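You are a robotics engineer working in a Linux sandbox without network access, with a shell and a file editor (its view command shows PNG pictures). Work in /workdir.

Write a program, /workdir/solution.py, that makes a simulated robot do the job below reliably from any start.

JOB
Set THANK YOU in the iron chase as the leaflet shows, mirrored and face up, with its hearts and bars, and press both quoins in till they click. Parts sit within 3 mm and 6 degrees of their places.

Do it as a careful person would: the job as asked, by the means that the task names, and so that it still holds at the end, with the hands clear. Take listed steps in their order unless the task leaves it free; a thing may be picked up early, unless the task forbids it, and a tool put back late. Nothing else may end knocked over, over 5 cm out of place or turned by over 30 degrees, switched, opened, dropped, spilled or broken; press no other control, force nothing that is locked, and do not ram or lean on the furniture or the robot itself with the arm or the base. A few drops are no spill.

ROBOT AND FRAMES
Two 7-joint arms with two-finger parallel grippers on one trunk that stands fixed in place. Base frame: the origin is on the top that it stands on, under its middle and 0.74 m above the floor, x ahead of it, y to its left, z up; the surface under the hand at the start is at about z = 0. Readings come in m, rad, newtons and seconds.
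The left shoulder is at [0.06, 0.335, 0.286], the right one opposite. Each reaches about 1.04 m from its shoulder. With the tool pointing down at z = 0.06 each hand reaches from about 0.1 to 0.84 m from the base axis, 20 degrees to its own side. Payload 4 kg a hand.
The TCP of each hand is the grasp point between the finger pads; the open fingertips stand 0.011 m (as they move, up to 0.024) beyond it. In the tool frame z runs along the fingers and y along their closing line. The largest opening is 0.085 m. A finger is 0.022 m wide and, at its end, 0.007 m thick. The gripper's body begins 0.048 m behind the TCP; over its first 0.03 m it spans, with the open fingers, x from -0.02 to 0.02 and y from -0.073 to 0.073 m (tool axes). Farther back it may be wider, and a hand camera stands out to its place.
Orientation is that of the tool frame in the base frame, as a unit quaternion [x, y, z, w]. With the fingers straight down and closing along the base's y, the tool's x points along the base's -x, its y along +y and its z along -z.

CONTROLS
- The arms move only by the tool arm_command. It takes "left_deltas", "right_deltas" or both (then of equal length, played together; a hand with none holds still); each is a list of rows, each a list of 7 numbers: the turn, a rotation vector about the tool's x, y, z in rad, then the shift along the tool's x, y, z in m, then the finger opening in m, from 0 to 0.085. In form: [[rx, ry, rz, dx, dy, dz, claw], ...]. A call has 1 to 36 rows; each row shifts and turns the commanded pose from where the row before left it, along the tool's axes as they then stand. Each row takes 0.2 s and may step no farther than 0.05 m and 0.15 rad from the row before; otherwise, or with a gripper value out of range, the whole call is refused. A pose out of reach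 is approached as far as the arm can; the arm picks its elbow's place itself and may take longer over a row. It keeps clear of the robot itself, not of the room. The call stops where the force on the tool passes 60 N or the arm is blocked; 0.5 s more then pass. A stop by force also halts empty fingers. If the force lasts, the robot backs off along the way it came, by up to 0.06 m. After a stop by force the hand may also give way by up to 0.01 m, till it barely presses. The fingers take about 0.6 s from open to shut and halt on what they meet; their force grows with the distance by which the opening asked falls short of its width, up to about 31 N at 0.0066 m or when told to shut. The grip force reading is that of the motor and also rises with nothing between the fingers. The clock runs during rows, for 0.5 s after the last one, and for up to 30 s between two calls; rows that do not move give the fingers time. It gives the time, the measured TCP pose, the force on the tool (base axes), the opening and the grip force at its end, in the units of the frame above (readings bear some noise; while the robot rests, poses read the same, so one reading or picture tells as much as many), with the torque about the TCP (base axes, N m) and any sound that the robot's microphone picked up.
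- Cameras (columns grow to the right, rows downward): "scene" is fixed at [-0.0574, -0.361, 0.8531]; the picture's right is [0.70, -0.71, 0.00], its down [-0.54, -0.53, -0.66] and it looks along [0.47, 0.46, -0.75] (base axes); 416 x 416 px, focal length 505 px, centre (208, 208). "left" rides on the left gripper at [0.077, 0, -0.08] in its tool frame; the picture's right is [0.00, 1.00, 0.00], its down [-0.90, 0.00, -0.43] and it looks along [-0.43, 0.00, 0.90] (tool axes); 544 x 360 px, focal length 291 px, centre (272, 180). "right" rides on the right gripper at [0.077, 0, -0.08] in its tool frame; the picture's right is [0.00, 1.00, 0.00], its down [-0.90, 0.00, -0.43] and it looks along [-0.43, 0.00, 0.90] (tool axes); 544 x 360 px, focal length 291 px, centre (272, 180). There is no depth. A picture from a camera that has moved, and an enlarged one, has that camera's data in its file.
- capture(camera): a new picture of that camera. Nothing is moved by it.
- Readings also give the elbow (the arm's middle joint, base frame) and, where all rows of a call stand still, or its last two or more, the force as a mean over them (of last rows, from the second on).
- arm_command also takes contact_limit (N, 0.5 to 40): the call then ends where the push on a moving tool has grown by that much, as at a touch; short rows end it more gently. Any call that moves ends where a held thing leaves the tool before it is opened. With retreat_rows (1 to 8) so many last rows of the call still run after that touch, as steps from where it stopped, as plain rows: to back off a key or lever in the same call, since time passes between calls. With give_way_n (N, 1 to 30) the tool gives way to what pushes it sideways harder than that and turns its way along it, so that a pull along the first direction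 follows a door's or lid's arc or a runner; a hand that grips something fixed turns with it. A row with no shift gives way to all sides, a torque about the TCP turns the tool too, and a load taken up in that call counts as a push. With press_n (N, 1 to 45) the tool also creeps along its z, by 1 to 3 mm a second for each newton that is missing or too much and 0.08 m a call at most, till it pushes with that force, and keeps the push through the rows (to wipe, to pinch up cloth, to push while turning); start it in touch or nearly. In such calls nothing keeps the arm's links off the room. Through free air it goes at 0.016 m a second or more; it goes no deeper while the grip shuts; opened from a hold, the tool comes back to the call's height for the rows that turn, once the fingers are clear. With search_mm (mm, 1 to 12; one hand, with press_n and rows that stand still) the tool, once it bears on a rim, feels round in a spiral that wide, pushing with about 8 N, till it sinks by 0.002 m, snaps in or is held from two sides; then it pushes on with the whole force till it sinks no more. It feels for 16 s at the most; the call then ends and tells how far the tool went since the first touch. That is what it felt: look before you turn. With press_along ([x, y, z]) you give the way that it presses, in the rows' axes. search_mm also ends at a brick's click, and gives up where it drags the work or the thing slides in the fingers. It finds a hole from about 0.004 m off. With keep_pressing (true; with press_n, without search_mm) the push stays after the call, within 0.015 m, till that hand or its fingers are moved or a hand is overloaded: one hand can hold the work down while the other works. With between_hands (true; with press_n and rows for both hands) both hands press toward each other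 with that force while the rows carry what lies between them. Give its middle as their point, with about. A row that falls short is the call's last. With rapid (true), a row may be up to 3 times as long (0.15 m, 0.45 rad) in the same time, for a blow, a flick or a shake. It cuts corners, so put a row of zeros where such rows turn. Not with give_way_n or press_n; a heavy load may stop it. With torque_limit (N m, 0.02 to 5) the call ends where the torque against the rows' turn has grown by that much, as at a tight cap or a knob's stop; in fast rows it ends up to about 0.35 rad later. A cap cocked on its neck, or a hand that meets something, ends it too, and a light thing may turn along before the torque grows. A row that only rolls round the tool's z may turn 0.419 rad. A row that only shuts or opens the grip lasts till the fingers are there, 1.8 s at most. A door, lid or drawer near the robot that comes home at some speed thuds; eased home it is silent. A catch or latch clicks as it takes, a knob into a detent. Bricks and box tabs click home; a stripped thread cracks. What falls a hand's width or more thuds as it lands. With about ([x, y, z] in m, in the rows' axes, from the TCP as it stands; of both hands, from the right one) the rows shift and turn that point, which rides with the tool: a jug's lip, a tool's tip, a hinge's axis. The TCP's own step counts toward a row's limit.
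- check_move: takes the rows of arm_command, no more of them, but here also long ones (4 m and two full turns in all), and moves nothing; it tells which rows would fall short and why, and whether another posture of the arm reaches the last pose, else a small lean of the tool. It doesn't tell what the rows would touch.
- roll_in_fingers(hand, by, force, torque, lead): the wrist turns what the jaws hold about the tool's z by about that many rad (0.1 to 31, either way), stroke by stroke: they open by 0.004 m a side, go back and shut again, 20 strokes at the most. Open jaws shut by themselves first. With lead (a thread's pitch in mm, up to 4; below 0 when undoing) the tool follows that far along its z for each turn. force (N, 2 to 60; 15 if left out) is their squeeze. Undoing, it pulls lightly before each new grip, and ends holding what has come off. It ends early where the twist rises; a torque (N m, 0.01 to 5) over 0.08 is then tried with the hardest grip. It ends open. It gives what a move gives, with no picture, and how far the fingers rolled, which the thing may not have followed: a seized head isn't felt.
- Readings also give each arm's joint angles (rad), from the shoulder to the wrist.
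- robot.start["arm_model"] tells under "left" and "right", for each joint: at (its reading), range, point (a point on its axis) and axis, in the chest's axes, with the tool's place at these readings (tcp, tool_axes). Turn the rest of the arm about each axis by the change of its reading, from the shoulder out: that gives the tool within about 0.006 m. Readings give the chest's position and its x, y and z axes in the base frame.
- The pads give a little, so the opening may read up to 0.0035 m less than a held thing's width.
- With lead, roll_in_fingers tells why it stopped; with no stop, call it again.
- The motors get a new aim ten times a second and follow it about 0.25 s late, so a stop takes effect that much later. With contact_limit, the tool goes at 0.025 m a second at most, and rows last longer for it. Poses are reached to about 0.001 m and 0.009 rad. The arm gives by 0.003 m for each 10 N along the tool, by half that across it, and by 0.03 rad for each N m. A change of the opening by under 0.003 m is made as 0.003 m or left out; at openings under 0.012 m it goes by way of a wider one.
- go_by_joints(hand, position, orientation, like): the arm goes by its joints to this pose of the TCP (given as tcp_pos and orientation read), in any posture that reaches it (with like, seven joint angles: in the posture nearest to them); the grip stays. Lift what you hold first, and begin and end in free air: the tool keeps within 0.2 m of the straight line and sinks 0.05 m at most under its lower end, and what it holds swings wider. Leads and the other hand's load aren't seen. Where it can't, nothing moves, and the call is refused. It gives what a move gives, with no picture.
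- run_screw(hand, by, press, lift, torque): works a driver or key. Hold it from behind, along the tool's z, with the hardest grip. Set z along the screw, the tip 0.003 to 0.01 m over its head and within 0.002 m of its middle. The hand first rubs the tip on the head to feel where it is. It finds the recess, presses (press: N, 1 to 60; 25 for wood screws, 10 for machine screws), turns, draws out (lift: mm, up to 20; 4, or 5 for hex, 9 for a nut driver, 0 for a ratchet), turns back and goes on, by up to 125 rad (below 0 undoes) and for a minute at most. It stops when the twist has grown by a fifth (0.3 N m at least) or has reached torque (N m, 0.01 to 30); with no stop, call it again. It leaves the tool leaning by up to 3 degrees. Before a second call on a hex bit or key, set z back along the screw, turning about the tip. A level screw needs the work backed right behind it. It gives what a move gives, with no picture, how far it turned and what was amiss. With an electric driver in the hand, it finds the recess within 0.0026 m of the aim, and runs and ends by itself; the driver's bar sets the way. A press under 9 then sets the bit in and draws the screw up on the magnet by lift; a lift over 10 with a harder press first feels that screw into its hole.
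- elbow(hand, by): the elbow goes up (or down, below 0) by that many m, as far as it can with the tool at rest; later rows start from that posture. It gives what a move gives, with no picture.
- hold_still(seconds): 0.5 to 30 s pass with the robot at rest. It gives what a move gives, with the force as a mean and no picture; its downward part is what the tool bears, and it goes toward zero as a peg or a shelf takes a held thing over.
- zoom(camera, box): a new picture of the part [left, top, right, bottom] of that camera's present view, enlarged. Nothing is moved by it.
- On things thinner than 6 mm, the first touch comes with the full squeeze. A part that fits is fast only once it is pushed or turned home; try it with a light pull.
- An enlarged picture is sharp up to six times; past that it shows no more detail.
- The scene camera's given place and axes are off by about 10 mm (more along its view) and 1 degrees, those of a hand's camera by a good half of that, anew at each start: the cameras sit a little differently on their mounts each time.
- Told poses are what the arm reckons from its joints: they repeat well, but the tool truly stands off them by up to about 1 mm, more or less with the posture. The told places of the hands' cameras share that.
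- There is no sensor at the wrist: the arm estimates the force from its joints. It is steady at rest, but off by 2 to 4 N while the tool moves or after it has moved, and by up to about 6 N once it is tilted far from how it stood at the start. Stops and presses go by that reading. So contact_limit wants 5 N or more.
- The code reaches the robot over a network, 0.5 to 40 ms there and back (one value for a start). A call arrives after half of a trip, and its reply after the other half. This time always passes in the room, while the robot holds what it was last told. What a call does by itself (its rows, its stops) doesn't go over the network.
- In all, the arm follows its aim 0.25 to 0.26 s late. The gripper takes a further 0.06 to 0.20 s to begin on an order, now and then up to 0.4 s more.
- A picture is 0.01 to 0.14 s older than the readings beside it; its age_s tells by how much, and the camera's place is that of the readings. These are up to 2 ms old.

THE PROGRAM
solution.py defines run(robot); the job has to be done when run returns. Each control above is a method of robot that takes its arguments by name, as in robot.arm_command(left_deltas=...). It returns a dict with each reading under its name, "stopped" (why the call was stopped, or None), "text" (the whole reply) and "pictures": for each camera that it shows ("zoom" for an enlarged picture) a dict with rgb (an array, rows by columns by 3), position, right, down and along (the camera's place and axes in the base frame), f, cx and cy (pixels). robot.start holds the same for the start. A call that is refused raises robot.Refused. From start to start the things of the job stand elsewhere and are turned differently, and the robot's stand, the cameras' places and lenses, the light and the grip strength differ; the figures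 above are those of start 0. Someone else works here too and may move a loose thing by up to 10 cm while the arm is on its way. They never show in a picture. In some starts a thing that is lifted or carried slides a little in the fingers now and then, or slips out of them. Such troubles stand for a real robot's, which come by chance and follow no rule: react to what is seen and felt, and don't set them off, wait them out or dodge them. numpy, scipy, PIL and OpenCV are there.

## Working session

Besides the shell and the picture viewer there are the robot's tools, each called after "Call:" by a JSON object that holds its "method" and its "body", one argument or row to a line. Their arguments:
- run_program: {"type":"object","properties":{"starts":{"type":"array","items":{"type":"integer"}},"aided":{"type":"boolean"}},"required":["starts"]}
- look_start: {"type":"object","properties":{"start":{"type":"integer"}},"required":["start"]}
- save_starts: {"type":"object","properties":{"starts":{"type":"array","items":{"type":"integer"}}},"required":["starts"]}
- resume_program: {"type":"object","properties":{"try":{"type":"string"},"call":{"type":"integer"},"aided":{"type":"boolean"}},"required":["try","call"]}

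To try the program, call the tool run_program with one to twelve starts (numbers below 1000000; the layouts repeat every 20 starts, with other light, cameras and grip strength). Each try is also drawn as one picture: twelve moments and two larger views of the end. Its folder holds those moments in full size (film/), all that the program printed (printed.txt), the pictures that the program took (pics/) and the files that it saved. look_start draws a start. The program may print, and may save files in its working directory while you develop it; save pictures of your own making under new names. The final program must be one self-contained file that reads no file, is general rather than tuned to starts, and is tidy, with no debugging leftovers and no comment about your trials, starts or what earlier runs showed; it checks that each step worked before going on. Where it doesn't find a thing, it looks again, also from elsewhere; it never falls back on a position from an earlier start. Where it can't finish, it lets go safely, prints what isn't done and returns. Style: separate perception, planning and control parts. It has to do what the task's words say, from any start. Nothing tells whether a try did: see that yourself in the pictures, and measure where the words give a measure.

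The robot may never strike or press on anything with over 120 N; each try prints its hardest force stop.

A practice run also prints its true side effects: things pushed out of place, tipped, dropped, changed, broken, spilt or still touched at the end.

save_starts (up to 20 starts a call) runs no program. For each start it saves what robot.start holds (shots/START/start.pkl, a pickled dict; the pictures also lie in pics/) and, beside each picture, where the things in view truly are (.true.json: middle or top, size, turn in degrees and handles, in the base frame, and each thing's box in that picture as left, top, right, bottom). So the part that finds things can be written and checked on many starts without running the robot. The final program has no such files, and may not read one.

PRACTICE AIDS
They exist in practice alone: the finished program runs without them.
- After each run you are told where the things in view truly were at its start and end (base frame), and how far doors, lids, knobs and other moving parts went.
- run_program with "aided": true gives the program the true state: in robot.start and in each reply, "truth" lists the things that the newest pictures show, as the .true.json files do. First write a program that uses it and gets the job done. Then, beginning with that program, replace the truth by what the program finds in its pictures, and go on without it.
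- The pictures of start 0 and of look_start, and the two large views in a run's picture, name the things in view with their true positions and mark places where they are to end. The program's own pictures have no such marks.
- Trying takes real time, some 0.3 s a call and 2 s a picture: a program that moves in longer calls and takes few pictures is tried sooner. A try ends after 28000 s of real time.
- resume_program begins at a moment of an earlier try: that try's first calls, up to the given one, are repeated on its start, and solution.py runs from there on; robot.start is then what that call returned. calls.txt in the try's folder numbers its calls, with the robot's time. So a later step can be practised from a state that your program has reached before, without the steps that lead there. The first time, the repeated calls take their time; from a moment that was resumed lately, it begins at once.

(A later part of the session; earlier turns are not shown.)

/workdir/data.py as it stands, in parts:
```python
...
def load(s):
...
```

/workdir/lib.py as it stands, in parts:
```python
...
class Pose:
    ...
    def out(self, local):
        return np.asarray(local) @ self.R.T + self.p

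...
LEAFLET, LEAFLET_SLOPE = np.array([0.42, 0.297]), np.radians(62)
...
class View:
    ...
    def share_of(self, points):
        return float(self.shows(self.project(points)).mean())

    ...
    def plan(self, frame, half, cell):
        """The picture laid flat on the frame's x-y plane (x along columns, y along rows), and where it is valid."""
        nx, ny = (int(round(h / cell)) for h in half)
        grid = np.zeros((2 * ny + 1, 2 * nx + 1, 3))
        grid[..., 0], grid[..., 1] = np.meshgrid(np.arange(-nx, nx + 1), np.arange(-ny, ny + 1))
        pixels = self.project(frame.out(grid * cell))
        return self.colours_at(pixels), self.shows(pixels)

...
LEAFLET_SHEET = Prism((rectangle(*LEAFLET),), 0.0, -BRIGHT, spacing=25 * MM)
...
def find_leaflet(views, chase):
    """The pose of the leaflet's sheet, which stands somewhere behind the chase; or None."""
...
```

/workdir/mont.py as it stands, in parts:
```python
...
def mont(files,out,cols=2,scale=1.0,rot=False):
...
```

```bash
cd /workdir && cat ctl.py ex3.py ex5.py
```

```text
DOWN = np.diag([-1.0, 1.0, -1.0])
WRIST = 0.31
CAMERA = np.array([0.077, 0.0, -0.08])
ALONG = unit(np.array([-0.43, 0.0, 0.9]))
OPEN = 0.085
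def tip_reach(opening):
    return float(np.interp(opening, [0, 0.012, 0.025, 0.04, 0.06, 0.085], [0.0238, 0.0242, 0.024, 0.0225, 0.019, 0.011]))
def tool_axes(yaw, pitch=0.0):
    return spin(yaw) @ DOWN @ turn([0, pitch, 0])
def lean_and_yaw(R):
    axis = np.cross(UP, -R[:, 2])
    lean = unit(axis) * np.arctan2(np.linalg.norm(axis), -R[2, 2])
    flat = turn(-lean) @ R @ DOWN
    return lean, np.arctan2(flat[1, 0], flat[0, 0])
def sight(P,dist,yaw,pitch,slide=(0,0,0)):
    R=tool_axes(yaw,pitch);return Pose(np.array(P)+slide-R@(ALONG*dist+CAMERA),R)

@dataclass(frozen=True)
class Leg:
    goal: Pose = None
    opening: float = None
    stride: float = 0.04
    rest: int = 0

class Arm:
    def __init__(self, robot, side):
        self.robot, self.side, self.camera = robot, side, Camera()
        self.sign = 1 if side == "left" else -1
        self.base = np.array(robot.start["arm_model"][side]["point"][0][:2])
        self.note(robot.start)
        self.aim, self.opening = self.pose, OPEN
    def note(self, reply):
        self.reply = reply
        self.pose = Pose(np.array(reply[self.side + "_tcp_pos"]), Rotation.from_quat(reply[self.side + "_orientation"]).as_matrix())
        self.joints = np.array(reply[self.side + "_joint angles"])
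        self.width = reply[self.side + "_gripper_width"]
        self.force = np.array(reply[self.side + "_contact_force"])
    def bearing(self, pose):
        away = pose.out([0, 0, -WRIST])[:2] - self.base
        return np.arctan2(away[1], away[0])
    def twist(self, pose):
        return wrap(lean_and_yaw(pose.R)[1] - self.bearing(pose) - np.pi)
    def rows(self, legs):
        rows, here, opening = [], self.aim, self.opening
        wrist = -self.sign * self.joints[6]
        twist = wrist + wrap(self.twist(here) - wrist)
        for leg in legs:
            start, goal = here, leg.goal or here
            opening = opening if leg.opening is None else leg.opening
            (lean0, yaw0), (lean1, yaw1) = lean_and_yaw(start.R), lean_and_yaw(goal.R)
            swing = wrap(yaw1 - yaw0)
            if abs(swing) > 0.2 or np.linalg.norm(goal.p - start.p) > 0.06:
                swing = self.twist(goal) - twist + wrap(self.bearing(goal) - self.bearing(start))
            twist += swing - wrap(self.bearing(goal) - self.bearing(start))
            count = int(max(np.linalg.norm(goal.p - start.p) / leg.stride, np.hypot(swing, np.linalg.norm(lean1 - lean0)) / 0.135)) + 1
            for k in np.arange(1, count + 1) / count:
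                there = Pose(start.p + k * (goal.p - start.p), turn(lean0 + k * (lean1 - lean0)) @ spin(yaw0 + k * swing) @ DOWN)
                rows.append([*rotvec_of(here.R.T @ there.R), *here.into(there.p), opening])
                here = there
            rows += [[0] * 6 + [opening]] * leg.rest
        return np.round(rows, 7).tolist(), here, opening
    def move(self, *legs, **options):
        rows, aim, opening = self.rows([leg if isinstance(leg, Leg) else Leg(leg) for leg in legs])
        for first in range(0, len(rows), 36):
            self.note(self.robot.arm_command(**{self.side + "_deltas": rows[first:first + 36]}, **options))
            if self.reply["stopped"]:
                break
        self.opening = opening
        arrived = not self.reply["stopped"] and np.linalg.norm(self.pose.p - aim.p) < 0.004
        self.aim = aim if arrived else self.pose
        if not arrived and not options: print('SHORT',self.side,aim.p,self.pose.p,self.reply['stopped'],self.joints)
        return arrived
    def look(self, box=None):
        reply = self.robot.capture(camera=self.side) if box is None else self.robot.zoom(camera=self.side, box=[float(b) for b in box])
        self.seen = reply.get('truth')
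        return View(reply["pictures"][self.side if box is None else "zoom"], self.camera)

def calibrate_arm(A, chase):
    sg=A.sign;V=[]
    for x,y in[(0.3,0.12),(0.3,-0.02)]:
        A.move(Leg(Pose(np.array([x,sg*y,0.3]),tool_axes(sg*np.pi/2,0.3)),rest=2));v=A.look()
        c=find_chase(v)
        if c: V.append(v);chase=chase or c
    for yaw,pitch,dist in[(1.57,-0.1,0.25),(1.57,0.45,0.27),(3.14,0.3,0.27),(4.4,0.1,0.25),(1.0,0.2,0.25)]:
        A.move(Leg(sight(chase.p,dist,sg*yaw,pitch,spin(sg*yaw)@[0.02,0,0]),rest=2));V.append(A.look())
    A.camera.white=neutral_colour(V)
    A.chase=calibrate(A.camera,V,chase)
    park(A)
    return A.chase
def park(A):
    A.move(A.aim.at_height(max(0.2,A.aim.p[2])),Pose(np.array([0.34,A.sign*0.42,0.3]),tool_axes(A.sign*np.pi/2)))
np.set_printoptions(precision=1,suppress=True,linewidth=200)
H=25.4
def layout():
    out=[]
    def row(names,v):
        u=0
        for n,w in names: out.append((n,u+w/2,v+H/2,0,w,H));u+=w
    row([('letter k block',20),('letter n block',21),('letter a block',22),('letter h block',20),('letter t block',18)],0)
    out.append(('long bar',50.5,H+6,0,101,12))
    row([('heart block',18),('letter u block',20),('letter o block',22),('letter y block',22),('heart block',18)],H+12)
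    out.append(('long bar',50.5,2*H+18,0,101,12))
    out.append(('side bar',107,37.5,np.pi/2,12,75))
    out.append(('long brass quoin',51.4,(2*H+24+99.9)/2,0,56,23))
    out.append(('short steel quoin',(113+138.5)/2,38,0,23,40))
    return out
def run(robot):
    T=list(robot.start['truth'])
    L=Arm(robot,'left');R=Arm(robot,'right')
    park(L);park(R)
    chase=calibrate_arm(R,None);calibrate_arm(L,chase)
    last=None
    for name,u,v,yaw,du,dv in layout():
        t=[t for t in T if t['name']==name][0];T.remove(t)
        P=level(*t['centre'][:2],t['foot_top_z'][0],np.radians(t['yaw']))
        A=L if P.p[1]>0 else R
        if np.linalg.norm(P.p[:2]-A.base)<0.23: A=R if A is L else L
        if last and last is not A: park(last)
        last=A
        C=A.chase@level(CHASE_INSIDE[0]/2,CHASE_INSIDE[1]/2,0,-np.pi/2)
        def rel(): p=C.into(A.pose.p)*1000; return np.array([p[0],-p[1],p[2]-tip_reach(A.width)*1000])
        def show(tag):
            A.look();k=[x for x in A.seen if x['name']==name]
            if k:
                k=min(k,key=lambda x:np.linalg.norm(np.array(x['centre'])-A.pose.p))
                print('   ',tag,'hand',A.pose.into(k['centre'])*1000,'chase',C.into(k['centre'])*1000,round(np.degrees(wrap(np.radians(k['yaw'])-C.yaw)),1),k['tilt'],round(A.width*1000,1))
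        # grasp: (tool yaw in part frame, offset in part frame, tip height, width)
        if 'block' in name: gy,off,h,w,su,sv=0,(0,0),9.5,H,5,11
        elif name=='long bar': gy,off,h,w,su,sv=0,(50.5-2,0),4,12,16,3
        elif name=='side bar': gy,off,h,w,su,sv=np.pi/2,(0,0),7,75,7,9.5
        elif 'brass' in name: gy,off,h,w,su,sv=np.pi/2,(0,0),13,56,0,0
        else: gy,off,h,w,su,sv=0,(0,0),13,40,0,0
        best=None
        for flip in(0,np.pi):
          for sym in((0,) if 'block' in name else (0,np.pi)):
            G=Pose(np.array([off[0]*MM,off[1]*MM,h*MM+tip_reach(w*MM)]),tool_axes(gy+flip))
            pick=P@level(0,0,0,sym)@G;place=C@level((u+su)*MM,-(v+sv)*MM,0,yaw)@G
            c=max(abs(A.twist(pick)),abs(A.twist(place)))
            if best is None or c<best[0]: best=(c,pick,place)
        c,pick,place=best
        print(name,A.side,'twist',round(c,2))
        wide=min(OPEN,w*MM+0.014)
        A.move(Leg(pick.at_height(0.15),wide),Leg(pick.shifted(UP*0.035),rest=1),Leg(pick,stride=0.012,rest=1))
        A.move(Leg(None,max(0,w*MM-0.012),rest=2))
        show('gripped')
        A.move(Leg(pick.at_height(place.p[2]+0.04),stride=0.02));show('lifted')
        A.move(Leg(place.shifted(UP*0.04),rest=1));show('carried')
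        A.move(Leg(place.shifted(UP*0.024),stride=0.01))
        ok=A.move(Leg(place.shifted(UP*-0.003),stride=0.003),contact_limit=5)
        print('    down',rel(),A.force,A.reply['stopped']);show('down')
        def slide(d,dist):
            A.move(Leg(A.aim.shifted(C.R@np.array(d)*dist*MM),stride=0.003),contact_limit=5);print('    slide',d,rel(),A.force,bool(A.reply['stopped']))
        if name=='long bar':
            A.move(A.aim.shifted(UP*0.001));slide([0,1,0],sv+1.5)
        A.move(Leg(None,w*MM+0.004,rest=2),Leg(A.aim.shifted(UP*0.028),stride=0.012))
        show('released')
        tool=place.R
        def push(uu,vv,hh,d,dist,R=tool):
            s=Pose(C.out([uu*MM,-vv*MM,hh*MM+tip_reach(0)]),R)
            A.move(Leg(s.at_height(FLOOR+0.03+tip_reach(0)),0.0,rest=2),Leg(s,stride=0.008,rest=1))
            slide(d,dist)
            A.move(Leg(A.aim.shifted(C.R@np.array(d)*-0.003)),Leg(A.aim.shifted(C.R@np.array(d)*-0.003).at_height(FLOOR+0.03+tip_reach(0)),stride=0.012))
        if 'block' in name:
            push(max(u+su,13.5),v+sv+H/2+14.5,7.5,[0,1,0],sv+2.5+2.5)
            push(u+su+du/2+11+3.5,v+3,7.5,[-1,0,0],su+3.5+2.5)
        elif name=='long bar':
            R2=min([C.R@tool_axes(np.pi/2),C.R@tool_axes(-np.pi/2)],key=lambda R:abs(A.twist(Pose(place.p,R))))
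            push((101+su+138.5)/2,v+3,9.5,[-1,0,0],(su+138.5-101)/2-6.2+2.5,R2)
        elif name=='side bar':
            push(u+su,(75+sv+99.9)/2,9.5,[0,1,0],(sv+99.9-75)/2-6.2+2.5)
            R2=min([C.R@tool_axes(np.pi/2),C.R@tool_axes(-np.pi/2)],key=lambda R:abs(A.twist(Pose(place.p,R))))
            push((113+su+138.5)/2,v,9.5,[-1,0,0],(su+138.5-113)/2-6.2+2.5,R2)
        else:
            top=Pose(C.out([u*MM,-v*MM,0.036+tip_reach(0)]),tool)
            A.move(Leg(top,0.0,rest=2))
            for lim in(6,12,20,30):
                A.move(Leg(top.shifted(UP*-0.03),stride=0.002),contact_limit=lim);print('    press',lim,rel(),A.force,A.reply['text'][-250:] if lim==30 else [ (k,A.reply[k]) for k in A.reply if 'sound' in k or 'hear' in k])
            A.move(top)
        A.move(Leg(A.aim.shifted(UP*0.03),rest=1));show('end')
    A.move(Leg(sight(A.chase.p,0.25,A.sign*np.pi/2,0.44),OPEN,rest=2));A.look();A.look([136,90,408,270]);park(A)
import pickle
np.set_printoptions(precision=2,suppress=True,linewidth=200)
def swivel(A):
    S=np.r_[A.base,0.286];W=A.pose.out([0,0,-WRIST]);E=np.array(A.reply[A.side+'_elbow'])
    d=unit(W-S);u=unit(UP-d*d[2]);return np.degrees(np.arctan2((E-S)@np.cross(d,u),(E-S)@u))
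def run(robot):
    L=Arm(robot,'left');R=Arm(robot,'right')
    old=Arm.move
    def mv(A,*a,**k):
        r=old(A,*a,**k);print(A.side[0],A.pose.p,'tw %.2f sw %.0f'%(A.twist(A.pose),swivel(A)),A.joints);return r
    Arm.move=mv
    park(L);park(R)
    chase=calibrate_arm(L,None)
    out=[];A=L
    t=dict(name='letter s block',centre=[0.32,0.321,0.017],yaw=-94,foot_top_z=[0.005,0.028],size=[0.019,0.025,0.023])
    c=np.array(t['centre']);V=[]
    for yaw,pitch in((A.sign*np.pi/2,0.445),(A.sign*np.pi/2,-0.1),(A.sign*np.pi,0.0)):
        A.move(Leg(sight(c,0.2,yaw,pitch),rest=3));z=4.5
        V.append(A.look([272-272/z,180-180/z,272+272/z,180+180/z]))
    out.append((t,[dict(rgb=v.raw,position=v.pose.p,right=v.pose.R[:,0],down=v.pose.R[:,1],along=v.pose.R[:,2],f=v.f,cx=v.centre[0],cy=v.centre[1]) for v in V],A.camera.white))
    pickle.dump(out,open('close.pkl','wb'))
    print('--')
    for p,y in[((0.4,0.3,0.1),90),((0.4,0.3,0.1),180),((0.4,0.3,0.1),270),((0.4,0.3,0.1),330),((0.4,0.3,0.1),180),((0.4,0.3,0.1),30),((0.4,0.3,0.1),90),((0.35,-0.05,0.1),90),((0.35,-0.05,0.1),270),((0.35,-0.05,0.1),0),((0.35,-0.05,0.1),90),((0.4,0.5,0.1),90),((0.32,0.35,0.1),90),((0.3,0.35,0.1),90),((0.4,0.5,0.1),90)]:
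        A.move(Leg(Pose(np.array(p),tool_axes(np.radians(y))),rest=1))
    park(A)
    like=[0.0,0.1,0.0,1.9,0.0,1.1,1.5]
    r=robot.go_by_joints(hand='left',position=list(A.pose.p),orientation=A.reply['left_orientation'],like=like);t0=A.reply['time'];A.note(r);print(r['time']-t0,swivel(A),A.joints,A.pose.p-A.aim.p)
    A.move(Leg(None,rest=2))
```

View /workdir/start0/pics/000_scene.png

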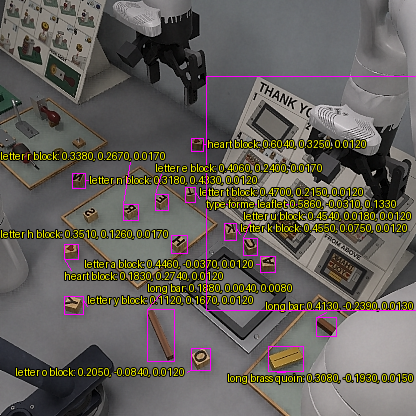

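```bash
cd /workdir && ls runs runs/010* runs/012_start6 runs/012_start6/pics | head -80; cat mont.py; cat ex2.py; python3 - <<'E'
import json
d=json.load(open('/workdir/shots/0/pics/000_scene.true.json'))
for t in (d if isinstance(d,list) else d.get('things',d)): print(t)
E
```

```text
runs:
002_start11
003_start11
004_start11
005_start11
006_start11
007_start1
008_start0
008_start1
008_start2
008_start3
008_start4
008_start5
008_start6
008_start7
008_start8
008_start9
009_start11
010_start11
011_start2
011_start3
011_start5
011_start6
012_start6

runs/010_start11:
calls.txt
film
film.png
pics
printed.txt
solution.py

runs/012_start6:
calls.txt
close.pkl
film
film.png
pics
printed.txt
solution.py

runs/012_start6/pics:
000_left.json
000_left.png
000_right.json
000_right.png
000_scene.json
000_scene.png
006_left.json
006_left.png
008_left.json
008_left.png
010_left.json
010_left.png
013_left.json
013_left.png
015_left.json
015_left.png
018_left.json
018_left.png
021_left.json
021_left.png
025_zoom.json
025_zoom.png
027_zoom.json
027_zoom.png
030_zoom.json
030_zoom.png
import sys,cv2,numpy as np
def mont(files,out,cols=2,scale=1.0,rot=False):
    im=[cv2.imread(f) if isinstance(f,str) else f for f in files]
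    if rot: im=[a[::-1,::-1] for a in im]
    h=max(a.shape[0] for a in im);w=max(a.shape[1] for a in im)
    im=[np.pad(a,((0,h-a.shape[0]),(0,w-a.shape[1]),(0,0))) for a in im]
    while len(im)%cols: im.append(im[0]*0)
    a=np.vstack([np.hstack(im[i:i+cols]) for i in range(0,len(im),cols)])
    if scale!=1: a=cv2.resize(a,None,fx=scale,fy=scale,interpolation=cv2.INTER_CUBIC if scale>1 else cv2.INTER_AREA)
    cv2.imwrite(out,a)
if __name__=='__main__':
    mont(sys.argv[4:],sys.argv[1],int(sys.argv[2]),float(sys.argv[3]))
np.set_printoptions(precision=1,suppress=True,linewidth=200)
def run(robot):
    T=robot.start['truth']
    import json
    L=Arm(robot,'left');R=Arm(robot,'right')
    park(L);park(R)
    chase=calibrate_arm(R,None);calibrate_arm(L,chase)
    print(L.chase.p*1000,R.chase.p*1000,np.degrees([L.chase.yaw,R.chase.yaw]))
    A=L
    # corner frame: x = to the right (-y), y = far ; origin far-left corner
    C=A.chase@level(CHASE_INSIDE[0]/2,CHASE_INSIDE[1]/2,0,-np.pi/2)
    def at(u,v,h,yaw,w=0): return Pose(C.out([u*MM,-v*MM,h*MM+tip_reach(w)]),C.R@tool_axes(yaw))
    def rel(A): p=C.into(A.pose.p)*1000; return np.array([p[0],-p[1],p[2]-tip_reach(A.width)*1000])
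    def touch(g,lim=6):
        A.move(Leg(g,stride=0.002),contact_limit=lim);return rel(A),A.force,(A.reply['stopped'] or 'none')[:18]
    # finger shape: closed, push against far wall with the broad face at several tip heights
    for h in (2,4,6,8,10):
        A.move(Leg(at(70,20,40,np.pi),0.0,rest=2),Leg(at(70,20,h,np.pi),stride=0.015,rest=1))
        print('broad',h,*touch(at(70,2,h,np.pi)))
        A.move(at(70,20,h,np.pi))
    for h in (2,6,10):
        A.move(Leg(at(20,50,40,np.pi),0.0,rest=2),Leg(at(20,50,h,np.pi),stride=0.015,rest=1))
        print('narrow',h,*touch(at(5,50,h,np.pi)))
        A.move(at(20,50,h,np.pi))
    for h in (2,4,6,8,10):
        A.move(Leg(at(70,28,40,np.pi),0.016,rest=2),Leg(at(70,28,h,np.pi),stride=0.015,rest=1))
        print('broad16',h,A.width,*touch(at(70,10,h,np.pi)))
        A.move(at(70,28,h,np.pi))
    A.move(Leg(at(70,50,8,np.pi),0.0,rest=2));print('floor',*touch(at(70,50,-4,np.pi)))
    A.move(at(70,50,30,np.pi));A.move(Leg(at(70,80,30,np.pi)),Leg(at(70,80,6,np.pi),rest=1));print('near',*touch(at(70,100,6,np.pi)))
    A.move(at(70,80,6,np.pi));A.move(Leg(at(120,50,6,np.pi),rest=1));print('right',*touch(at(135,50,6,np.pi)))
    A.move(at(120,50,6,np.pi),at(120,50,40,np.pi))
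{'name': 'letter k block', 'centre': [0.455, 0.075, 0.012], 'size': [0.02, 0.025, 0.023], 'yaw': -35.0, 'tilt': 0, 'foot_top_z': [0.0, 0.023], 'box': [224, 223, 236, 240]}
{'name': 'letter n block', 'centre': [0.318, 0.433, 0.012], 'size': [0.021, 0.025, 0.023], 'yaw': 124.0, 'tilt': 0, 'foot_top_z': [0.0, 0.023], 'box': [72, 173, 85, 188]}
{'name': 'letter a block', 'centre': [0.446, -0.037, 0.012], 'size': [0.022, 0.025, 0.023], 'yaw': 50.0, 'tilt': 0, 'foot_top_z': [0.0, 0.023], 'box': [260, 256, 275, 272]}
{'name': 'letter h block', 'centre': [0.351, 0.126, 0.017], 'size': [0.02, 0.025, 0.023], 'yaw': 91.0, 'tilt': 0, 'foot_top_z': [0.005, 0.028], 'box': [171, 235, 187, 253]}
{'name': 'letter t block', 'centre': [0.47, 0.215, 0.012], 'size': [0.018, 0.025, 0.023], 'yaw': 147.0, 'tilt': 0, 'foot_top_z': [0.0, 0.023], 'box': [185, 187, 195, 202]}
{'name': 'heart block', 'centre': [0.183, 0.274, 0.012], 'size': [0.018, 0.025, 0.023], 'yaw': -122.0, 'tilt': 0, 'foot_top_z': [0.0, 0.023], 'box': [64, 244, 78, 259]}
{'name': 'letter u block', 'centre': [0.454, 0.018, 0.012], 'size': [0.02, 0.025, 0.023], 'yaw': -24.0, 'tilt': 0, 'foot_top_z': [0.0, 0.023], 'box': [243, 238, 257, 255]}
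{'name': 'letter o block', 'centre': [0.205, -0.084, 0.012], 'size': [0.022, 0.025, 0.023], 'yaw': -106.0, 'tilt': 0, 'foot_top_z': [0.0, 0.023], 'box': [191, 348, 210, 370]}
{'name': 'letter y block', 'centre': [0.112, 0.167, 0.012], 'size': [0.022, 0.025, 0.023], 'yaw': 28.0, 'tilt': 0, 'foot_top_z': [0.0, 0.023], 'box': [64, 296, 83, 314]}
{'name': 'heart block', 'centre': [0.604, 0.325, 0.012], 'size': [0.018, 0.025, 0.023], 'yaw': 32.0, 'tilt': 0, 'foot_top_z': [0.0, 0.023], 'box': [191, 138, 203, 151]}
{'name': 'long bar', 'centre': [0.413, -0.239, 0.013], 'size': [0.101, 0.012, 0.015], 'yaw': -89.0, 'tilt': 0, 'foot_top_z': [0.005, 0.02], 'box': [316, 317, 336, 336]}
{'name': 'long bar', 'centre': [0.188, 0.004, 0.008], 'size': [0.101, 0.012, 0.015], 'yaw': 69.0, 'tilt': 0, 'foot_top_z': [0.0, 0.015], 'box': [147, 309, 174, 361]}
{'name': 'long brass quoin', 'centre': [0.308, -0.193, 0.015], 'size': [0.056, 0.023, 0.02], 'yaw': -26.0, 'tilt': 0, 'foot_top_z': [0.005, 0.025], 'box': [268, 346, 303, 371]}
{'name': 'type forme leaflet', 'centre': [0.586, -0.031, 0.133], 'size': [0.42, 0.193, 0.265], 'yaw': -89.0, 'tilt': 0, 'foot_top_z': [0.0, 0.265], 'box': [206, 76, 416, 310]}
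{'name': 'letter e block', 'centre': [0.406, 0.24, 0.017], 'size': [0.017, 0.025, 0.023], 'yaw': -86.0, 'tilt': 0, 'foot_top_z': [0.005, 0.028], 'box': [155, 194, 168, 210]}
{'name': 'letter r block', 'centre': [0.338, 0.267, 0.017], 'size': [0.019, 0.025, 0.023], 'yaw': -94.0, 'tilt': 0, 'foot_top_z': [0.005, 0.028], 'box': [123, 204, 138, 220]}
```

View /workdir/runs/010_start11/film.png

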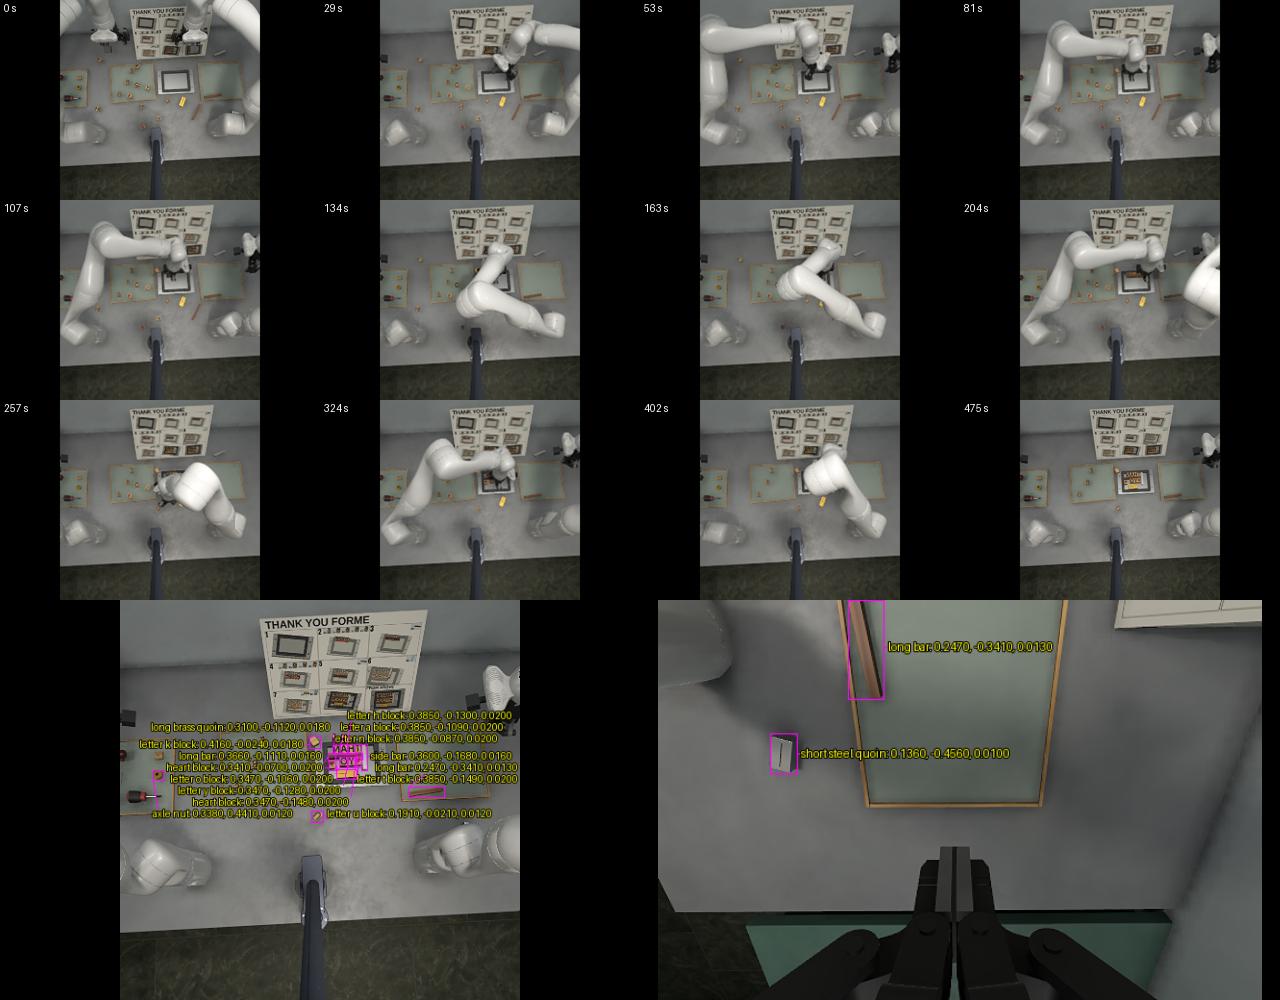

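```bash
cd /workdir && cat runs/010_start11/printed.txt | head -150; cat ex1.py
```

```text
letter k block left twist 1.06
    gripped hand [-2.1  0.1 23.7] chase [-151.6   50.9    9. ] 118.5 0 25.7
    lifted hand [-1.4  0.7 24.3] chase [-151.6   50.9   50. ] 118.5 0 25.7
SHORT left [ 0.4 -0.1  0.1] [ 0.4 -0.   0.1] stopped in row 12 (left hand): the held thing left the tool; the commanded pose is now the measured one [ 0.6  0.7 -0.4  1.7  0.4  0.8 -0.1]
    carried hand [  6.8 -23.4  64.6] chase [-35.8  20.   10. ] -14.5 90 13.2
    down [14.9 23.8  5.7] [-0.9  0.   2.3] None
    down hand [-50.7 -43.8  19.9] chase [-35.8  20.   10. ] -14.5 90 13.2
    released hand [-51.2 -43.1  48.2] chase [-35.8  20.   10. ] -14.5 90 29.3
    slide [0, 1, 0] [15.1 34.3  6.9] [0.  0.5 1.3] False
    slide [-1, 0, 0] [28.2 14.9  7.3] [-2.3 -0.8  1.2] False
    end hand [-67.3 -35.4  73.2] chase [-35.8  20.   10. ] -14.5 90 0.0
letter n block left twist 0.85
    gripped hand [ 0.   0.4 20.6] chase [-140.6 -191.2    4. ] -19.5 0 25.2
    lifted hand [-0.7  0.3 20.7] chase [-140.6 -191.2   52. ] -19.5 0 25.2
    carried hand [ 0.1 -0.3 20.5] chase [ 35.8 -23.6  52. ] -0.5 0 25.2
    down [36.  23.6  8.4] [-1.2 -0.4  2. ] stopped in row 10 (left hand): the force on the tool changed by as much as was asked; the commanded pose now lies on the row's line, as far along as the tool got
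    down hand [-0.2 -0.1 20.4] chase [ 35.8 -23.6  12. ] -0.5 0 25.2
    released hand [ 0.8 -0.  48.1] chase [ 35.8 -23.6  12. ] -0.5 0 29.3
    slide [0, 1, 0] [35.6 36.7  7.1] [-2.8  0.5  1.8] True
    slide [-1, 0, 0] [48.6 15.1  7.2] [-1.7  0.4  1.7] False
    end hand [-25.2  -3.4  72.5] chase [ 26.9 -11.5  12. ] -0.5 0 0.0
letter a block right twist 1.71
    gripped hand [-0.6 -0.1 20.8] chase [ -41.9 -266.3    4. ] 84.0 1 25.7
    lifted hand [-0.6 -0.4 21. ] chase [ -41.9 -266.3   52. ] 84.0 1 25.7
    carried hand [-1.2 -0.4 20.9] chase [ 59.2 -24.3  52. ] -0.0 1 25.7
    down [57.6 24.7  9.1] [0.7 0.6 0. ] stopped in row 10 (right hand): the force on the tool changed by as much as was asked; the commanded pose now lies on the row's line, as far along as the tool got
    down hand [-0.5 -0.6 21. ] chase [ 58.2 -25.3  12. ] -0.0 0 25.7
    released hand [-0.9 -0.1 49. ] chase [ 58.2 -24.3  12. ] -0.0 0 29.3
    slide [0, 1, 0] [56.6 36.9  7.4] [-2.8 -0.1  1.2] False
    slide [-1, 0, 0] [71.5 15.5  6.5] [ 0.6  0.3 -1.2] False
    end hand [25.1  3.1 71.1] chase [ 49.2 -12.3  12. ] -0.0 0 0.0
letter h block right twist 1.02
    gripped hand [-2.1  0.1 23.3] chase [-389.9 -193.3    4. ] -18.0 1 25.7
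    lifted hand [-2.   0.6 23.4] chase [-389.9 -192.3   52. ] -18.0 1 25.7
    carried hand [-2.5 -0.5 23.6] chase [ 80.2 -24.4  49. ] -0.0 1 25.7
    down [77.7 23.6 11.5] [-0.9  0.6 -0.1] stopped in row 10 (right hand): the force on the tool changed by as much as was asked; the commanded pose now lies on the row's line, as far along as the tool got
    down hand [-2.7 -0.8 23.4] chase [ 80.2 -24.4  12. ] -0.0 1 25.7
    released hand [-3.2 -0.6 51. ] chase [ 80.2 -24.4  12. ] -0.0 0 29.3
    slide [0, 1, 0] [77.4 37.3  7.3] [-3.9 -0.1  1.5] False
    slide [-1, 0, 0] [90.9 15.3  7.1] [-0.4 -0.5 -0.2] False
    end hand [24.   3.2 71.2] chase [ 70.2 -12.4  12. ] -0.0 0 0.0
letter t block left twist 0.56
    gripped hand [-1.2 -0.5 20.3] chase [-380.1  110.8    4. ] 62.5 1 25.7
    lifted hand [-1.2 -0.3 20.7] chase [-380.1  110.8   52. ] 62.5 1 25.7
    carried hand [-1.6 -0.  20.7] chase [ 94.8 -22.1  53. ] 0.5 1 25.7
    down [96.9 21.8  8.2] [-1.5  0.3  4.2] None
    down hand [-1.2  0.3 20.2] chase [ 95.8 -22.1  12. ] 0.5 1 25.2
    released hand [-0.5 -0.3 46.6] chase [ 95.8 -22.1  12. ] -0.5 0 29.3
    slide [0, 1, 0] [96.4 37.1  7.5] [-1.5  0.7  1.1] True
    slide [-1, 0, 0] [109.5  14.9   7.4] [-0.4  0.7  0.5] False
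    end hand [-23.4  -4.   71.9] chase [ 88.9 -12.1  12. ] -0.5 0 0.0
long bar left twist 0.8
    gripped hand [-49.7  -0.6  18.8] chase [ 175.  -238.8    0. ] -121.5 0 12.0
    lifted hand [-49.9   0.   19.4] chase [ 175.  -239.8   48. ] -121.5 0 12.0
    carried hand [-50.   -0.8  18.9] chase [ 64.7 -33.9  49. ] 179.5 0 12.0
    down [114.9  34.6   3.1] [-1.4  1.4  3.7] None
    down hand [-50.3  -0.1  19. ] chase [ 64.7 -34.9   8. ] 179.5 0 12.0
    slide [0, 1, 0] [115.2  30.6   2.8] [-1.   1.6  3.6] False
    released hand [-49.4   1.5  46.1] chase [ 65.8 -30.9   8. ] -179.5 0 16.1
    slide [-1, 0, 0] [107.3  34.7  10.7] [-0.1 -0.3  0.3] True
    end hand [  3.3 -59.8  75.4] chase [ 50.8 -30.7   8. ] -179.5 0 0.0
heart block left twist 1.86
    gripped hand [ 0.8  0.1 21.8] chase [-135.5 -307.2    4. ] 112.5 0 25.7
    lifted hand [ 0.8  0.2 22. ] chase [-135.5 -307.2   52. ] 112.5 0 25.7
    carried hand [ 0.9  0.6 22.3] chase [ 14.5 -61.4  51. ] 0.5 1 25.7
    down [13.7 61.1 10. ] [-1.1  1.3  0.5] stopped in row 10 (left hand): the force on the tool changed by as much as was asked; the commanded pose now lies on the row's line, as far along as the tool got
    down hand [ 0.9  0.3 21.9] chase [ 14.5 -61.4  12. ] 0.5 1 25.7
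    released hand [ 1.4  0.7 49.9] chase [ 14.5 -61.4  12. ] 0.5 0 29.3
    slide [0, 1, 0] [14.4 73.3  7.3] [-3.6 -0.2  1.7] False
    slide [-1, 0, 0] [30.  53.1  7.5] [-1.4 -0.4  1. ] True
    end hand [-22.8  -4.3  71.9] chase [  9.6 -48.4  12. ] -0.5 0 0.0
letter u block right twist 2.28
    gripped hand [  6.2 -67.1  21. ] chase [ -39.9 -206.3    4. ] 132.0 0 12.7
    lifted hand [  6.5 -66.9  68.2] chase [ -39.9 -206.3    4. ] 132.0 0 12.7
    carried hand [-72.5 145.1  68. ] chase [ -39.9 -206.3    4. ] 132.0 0 12.7
    down [32.9 61.4  5. ] [ 0.7  0.8 -1.1] None
    down hand [-72.3 145.1  25.2] chase [ -39.9 -206.3    4. ] 132.0 0 12.7
    released hand [-72.2 144.8  53.6] chase [ -39.9 -206.3    4. ] 132.0 0 30.0
    slide [0, 1, 0] [32.5 72.3  6.2] [-0.2 -0.2 -1.9] False
    slide [-1, 0, 0] [46.  53.2  6. ] [-0.2  0.2 -0.5] False
    end hand [-88.2 153.8  78.2] chase [ -39.9 -206.3    4. ] 132.0 0 0.0
letter o block left twist 2.29
    gripped hand [-0.5  0.1 21. ] chase [-160.5  -60.     9. ] -81.5 0 25.7
    lifted hand [-0.   0.3 21.1] chase [-160.5  -60.    52. ] -81.5 0 25.7
    carried hand [-0.5  0.5 21.8] chase [ 53.5 -61.8  51. ] 0.5 0 25.7
    down [53.7 61.3  9.3] [-0.3  1.5  0.9] stopped in row 10 (left hand): the force on the tool changed by as much as was asked; the commanded pose now lies on the row's line, as far along as the tool got
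    down hand [-0.2  0.4 21.2] chase [ 53.5 -61.8  12. ] 0.5 0 25.7
    released hand [-0.   0.7 49. ] chase [ 53.5 -61.8  12. ] -0.5 0 29.3
    slide [0, 1, 0] [54.2 74.2  7. ] [-1.7  1.3 -0.3] True
    slide [-1, 0, 0] [68.  52.2  7.6] [-0.6  0.8  0.9] False
    end hand [-25.6  -4.6  72.5] chase [ 45.6 -48.7  12. ] 0.5 0 0.0
letter y block left twist 1.24
    gripped hand [ 0.4 -0.4 21.2] chase [-97.7 -82.5   9. ] -30.5 0 25.2
    lifted hand [ 0.4 -0.1 21.4] chase [-97.7 -82.5  52. ] -30.5 0 25.2
    carried hand [-0.1 -0.3 22. ] chase [ 75.5 -60.9  51. ] 0.5 0 25.2
    down [75.9 61.1  9. ] [-0.1 -0.9  1.5] stopped in row 10 (left hand): the force on the tool changed by as much as was asked; the commanded pose now lies on the row's line, as far along as the tool got
    down hand [ 0.5 -0.2 21. ] chase [ 76.5 -61.   12. ] 0.5 0 25.2
    released hand [ 0.5  0.3 49.1] chase [ 76.5 -61.   12. ] -0.5 0 29.3
    slide [0, 1, 0] [75.9 74.3  7.7] [-0.2  0.8  1.4] True
    slide [-1, 0, 0] [90.1 52.9  6.6] [-0.5  1.1  0.5] False
    end hand [-25.   -4.4  71.4] chase [ 68.6 -48.9  12. ] -0.5 0 0.0
heart block left twist 0.51
    gripped hand [ 1.2  0.4 20.6] chase [-205.  -125.6    9. ] 68.5 0 25.7
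    lifted hand [ 1.3 -0.1 21. ] chase [-205.  -125.6   52. ] 68.5 0 25.7
    carried hand [ 1.2 -0.3 20.6] chase [ 97.5 -61.1  52. ] -0.5 0 25.7
    down [95.5 61.3  8.6] [ 0.5 -0.2  1.2] stopped in row 10 (left hand): the force on the tool changed by as much as was asked; the commanded pose now lies on the row's line, as far along as the tool got
    down hand [ 1.  -0.2 20.5] chase [ 96.5 -61.1  12. ] -0.5 0 25.7
    released hand [ 1.4 -0.3 48.2] chase [ 96.5 -61.1  12. ] -0.5 0 29.3
    slide [0, 1, 0] [96.2 73.8  7.3] [-3.8 -1.8  2. ] False
    slide [-1, 0, 0] [108.1  53.    6.9] [ 0.3  1.9 -0.1] False
    end hand [-23.9  -4.   71.2] chase [ 87.6 -49.   12. ] -0.5 0 0.0
long bar left twist 0.48
SHORT left [ 0.3 -0.4  0. ] [ 0.3 -0.3  0.1] None [ 1.2  1.1 -0.2  0.6  0.1  1.4  0.2]
    gripped hand [ 27.3  40.  115.9] chase [ 279.8 -151.6    5. ] 6.5 0 0.0
SHORT left [ 0.3 -0.4  0.1] [ 0.3 -0.3  0.1] None [ 1.2  1.1 -0.2  0.6  0.1  1.4  0.2]
    lifted hand [ 26.   39.5 115.5] chase [ 279.8 -151.6    5. ] 6.5 0 0.0
    carried hand [-64.4 -40.2  60.2] chase [ 50.8 -30.7   8. ] 179.5 0 0.0
    down [114.8  71.1   1.4] [0.5 1.9 1. ] None
    down hand [-64.  -40.5  17.2] chase [ 50.8 -30.7   8. ] 179.5 0 0.0
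    slide [0, 1, 0] [115.3  66.9   2.5] [ 0.3  0.9 -0.6] False
    released hand [-64.2 -36.7  46.4] chase [ 50.8 -30.7   8. ] 179.5 0 16.1
    slide [-1, 0, 0] [104.6  71.1   9.9] [0.1 0.5 0.7] False
    end hand [ 40.4 -57.1  77.1] chase [ 50.8 -30.7   8. ] 179.5 0 0.0
side bar right twist 1.08
    gripped hand [-1.2 -0.5 13.4] chase [350.2 115.6   0. ] 21.0 0 74.9
    lifted hand [-1.2 -0.  13.5] chase [350.2 115.6  48. ] 21.0 0 74.9
    carried hand [-1.2 -0.4 15.8] chase [113.2 -46.4  46. ] 90.0 0 74.9
    down [113.   46.2   9.4] [0.5 0.2 0.1] stopped in row 9 (right hand): the force on the tool changed by as much as was asked; the commanded pose now lies on the row's line, as far along as the tool got
    down hand [-1.2 -0.2 15.6] chase [114.2 -46.4   8. ] 89.0 0 74.9
    released hand [-1.5 -0.7 43.8] chase [114.2 -46.4   8. ] 89.0 0 79.7
    slide [0, 1, 0] [113.6  79.9   9.8] [-2.9  0.4  0.9] False
    slide [-1, 0, 0] [118.5  37.3   9.7] [ 0.7 -2.9 -0.2] False
    end hand [ -0.1 -11.9  75.8] chase [107.2 -37.4   8. ] 90.0 0 0.0
long brass quoin right twist 0.72
    gripped hand [-0.7  0.2 23. ] chase [  99.1 -176.4    2. ] -115.0 0 55.9
    lifted hand [-0.4  0.4 23.1] chase [ 100.1 -176.4   50. ] -115.0 0 55.9
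    carried hand [ 0.2  0.3 23.6] chase [ 51.1 -87.3  49. ] 180.0 0 55.9
    down [51.  86.9 14.9] [0.1 0.7 0.1] stopped in row 10 (right hand): the force on the tool changed by as much as was asked; the commanded pose now lies on the row's line, as far along as the tool got
    down hand [-0.4  0.2 23.6] chase [ 51.1 -87.3  11. ] 180.0 0 55.9
    released hand [ 0.1  0.3 51.5] chase [ 51.1 -87.3  11. ] 180.0 0 60.5
    press 6 [51.6 87.7 21.4] [-0.1  0.   0.6] []
    press 12 [51.4 87.7 21.4] [0.  0.3 1. ] []
    press 20 [51.3 87.4 20.9] [-0.1  0.8  0. ] [('heard', 'snap')]
    press 30 [51.  87.5 20.4] [1.2 0.8 2.4] 0.0001, -0.0001, 0.2858]
chest axes: [[1.0, 0.0, 0.0], [0.0, 1.0, 0.0], [0.0, 0.0, 1.0]]
stopped in row 8 (right hand): the force on the tool changed by as much as was asked; the commanded pose now lies on the row's line, as far along as the tool got
    end hand [ 0.  -0.9 79.4] chase [ 51.1 -87.3  10. ] 180.0 0 0.0
short steel quoin left twist 1.18
SHORT left [ 0.1 -0.5  0. ] [ 0.2 -0.3  0.2] None [ 1.4  0.9 -0.1  0.8  0.1  1.4 -0.9]
    gripped hand [ 45.2 149.2 169.4] chase [ 393.8 -263.6    2. ] 72.5 0 27.6
import pickle
DOWN=np.diag([-1.,1,-1]);WRIST=0.31
CAMERA=np.array([0.077,0,-0.08])
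def tool_axes(yaw,pitch=0.): return spin(yaw)@DOWN@turn([0,pitch,0])
def split(R):
    z=-R[:,2];ax=np.cross(UP,z);lean=unit(ax)*np.arctan2(np.linalg.norm(ax),z[2])
    F=turn(-lean)@R@DOWN
    return lean,np.arctan2(F[1,0],F[0,0])
class Arm:
    def __init__(s,robot,side):
        s.robot,s.side=robot,side;s.base=np.array(robot.start['arm_model'][side]['point'][0][:2]);s.read(robot.start);s.aim=s.pose;s.opening=0.085
    def read(s,r):
        s.r=r;s.pose=Pose(np.array(r[s.side+'_tcp_pos']),Rotation.from_quat(r[s.side+'_orientation']).as_matrix());s.q=r[s.side+'_joint angles']
    def bearing(s,pose):
        d=pose.out([0,0,-WRIST])[:2]-s.base;return np.arctan2(d[1],d[0])
    def twist(s,pose): return wrap(split(pose.R)[1]-s.bearing(pose)-np.pi)
    def go(s,goal,step=0.04):
        l0,y0=split(s.aim.R);l1,y1=split(goal.R)
        wrist=s.q[6]*(-1 if s.side=='left' else 1)
        t0=wrist+wrap(s.twist(s.aim)-wrist)
        dy=s.twist(goal)-t0+s.bearing(goal)-s.bearing(s.aim)
        n=int(max(np.linalg.norm(goal.p-s.aim.p)/step,np.hypot(dy,np.linalg.norm(l1-l0))/0.135))+1
        rows=[];a=s.aim
        for k in np.arange(1,n+1)/n:
            b=Pose(s.aim.p+k*(goal.p-s.aim.p),turn(l0+k*(l1-l0))@spin(y0+k*dy)@DOWN)
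            rows.append([*rotvec_of(a.R.T@b.R),*a.into(b.p),s.opening]);a=b
        rows+=[[0]*6+[s.opening]]*2
        for i in range(0,len(rows),36):
            s.read(s.robot.arm_command(**{s.side+'_deltas':np.array(rows[i:i+36]).tolist()}))
        s.aim=goal
        if np.linalg.norm(s.pose.p-goal.p)>0.003 or s.r['stopped']:
            print('SHORT',s.side,goal.p,s.pose.p,s.r['stopped'],s.q);s.aim=s.pose

ALONG=unit(np.array([-0.43,0,0.9]))
def sight(P,dist,yaw,pitch,slide=(0,0,0)):
    R=tool_axes(yaw,pitch);return Pose(np.array(P)+slide-R@(ALONG*dist+CAMERA),R)
def run(robot):
    L=Arm(robot,'left');R=Arm(robot,'right');D=dict(survey=[],tiles=[],cal=[],truth={});chase=None
    def cap(A,box=None):
        r=robot.capture(camera=A.side) if box is None else robot.zoom(camera=A.side,box=box)
        for t in r.get('truth',[]): D['truth'][(t['name'],tuple(t['centre']))]=t
        return r['pictures'][A.side if box is None else 'zoom']
    for A,sg in((L,1),(R,-1)):
        A.go(A.aim.at_height(0.33));A.go(Pose(np.array([0.36,sg*0.42,0.33]),tool_axes(sg*np.pi/2)))
    for A,sg in((R,-1),(L,1)):
        cam=Camera()
        for x,y in[(0.44,0.46),(0.22,0.5),(0.24,0.27),(0.2,0.05),(0.44,0.02),(0.44,0.22)]:
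            A.go(Pose(np.array([x,sg*y,0.3]),tool_axes(sg*np.pi/2,0.3)))
            pic=cap(A);D['survey'].append((A.side,pic,A.q))
            if chase is None and y<0.3: chase=find_chase(View(pic,cam))
            for box in([0,20,272,200],[272,20,544,200],[136,170,408,350]): D['tiles'].append((A.side,cap(A,box)))
        V=[]
        for yaw,pitch,dist in[(1.57,-0.1,0.25),(1.57,0.45,0.27),(3.14,0.3,0.27),(4.4,0.1,0.25),(1.0,0.2,0.25)]:
            A.go(sight(chase.p,dist,sg*yaw,pitch,spin(sg*yaw)@[0.02,0,0]));pic=cap(A);D['cal'].append((A.side,pic));V.append(View(pic,cam))
        c=calibrate(cam,V,chase)
        A.go(A.aim.at_height(0.3));A.go(Pose(np.array([0.36,sg*0.42,0.33]),tool_axes(sg*np.pi/2)))
        q=A.q;A.read(robot.elbow(hand=A.side,by=0.2));D[A.side]=(c and (c.p,c.yaw),q,A.q,A.pose.p-A.aim.p)
    pickle.dump(D,open('data.pkl','wb'))
```

```bash
cd /workdir && ls v | head -80; python3 - <<'E'
import json,glob,collections
H=collections.defaultdict(list)
for f in glob.glob('shots/*/pics/*.true.json'):
    d=json.load(open(f))
    for t in (d if isinstance(d,list) else d.get('things',d)):
        if 'block' in t['name'] or 'bar' in t['name'] or 'quoin' in t['name']: continue
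        H[t['name']].append((t.get('foot_top_z',[0,0])[1],*t.get('centre',t.get('top'))[:2],t.get('yaw',0),*t['size'][:2]))
import numpy as np
np.set_printoptions(precision=2,suppress=True,linewidth=200)
for k,v in H.items():
    v=np.array(v);print(k,len(v),v.min(0),v.max(0))
E
```

```text
a.png
b.png
c.png
cal0.pkl
cal1.pkl
cal2.pkl
cal3.pkl
cal4.pkl
cal5.pkl
cal6.pkl
cal7.pkl
cal8.pkl
cal9.pkl
calb0.pkl
calb1.pkl
calb2.pkl
calb3.pkl
calb4.pkl
calb5.pkl
calb6.pkl
calb7.pkl
calb8.pkl
calb9.pkl
o1
o2
scene0.png
scene1.png
scene2.png
scene3.png
type forme leaflet 39 [  0.27   0.49  -0.15 -91.     0.42   0.19] [  0.27   0.65   0.02 -89.     0.42   0.19]
cross screw 12 [  0.02   0.4    0.39 -90.     0.01   0.01] [  0.02   0.45   0.54 -90.     0.01   0.01]
```

```bash
cd /workdir && python3 - <<'E'
from data import *
ims=[]
for s in (1,5):
    d=load(s);ch=d['chase']['left']
    lf=find_leaflet(d['Z']+d['S'][4::6],ch)
    best=max(d['Z']+d['S']+d['K'],key=lambda v:v.share_of(lf.out(LEAFLET_SHEET.points)))
    c,ok=best.plan(lf,LEAFLET/2,0.0006)
    ims.append(np.clip(c[::-1,:,::-1]*1.3,0,255).astype(np.uint8))
    print(s,lf.p,np.degrees(lf.yaw),ch.p,np.degrees(ch.yaw))
d=load(3)
mont(ims+[d['S'][6].raw[...,::-1],d['S'][7].raw[...,::-1],d['S'][0].raw[...,::-1],d['S'][1].raw[...,::-1]],'v/a.png',2)
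E
ls runs/00[2-7]*/pics | grep zoom | head -20
```

```text
1 [ 0.56 -0.06  0.13] -90.37258447101156 [ 0.35 -0.03  0.01] -90.12903873391417
5 [ 0.61 -0.03  0.13] -89.89587632746355 [ 0.4  -0.03  0.01] -89.34338417648672
005_zoom.json
005_zoom.png
006_zoom.json
006_zoom.png
007_zoom.json
007_zoom.png
008_zoom.json
008_zoom.png
009_zoom.json
009_zoom.png
010_zoom.json
010_zoom.png
011_zoom.json
011_zoom.png
012_zoom.json
012_zoom.png
013_zoom.json
013_zoom.png
016_zoom.json
016_zoom.png
```

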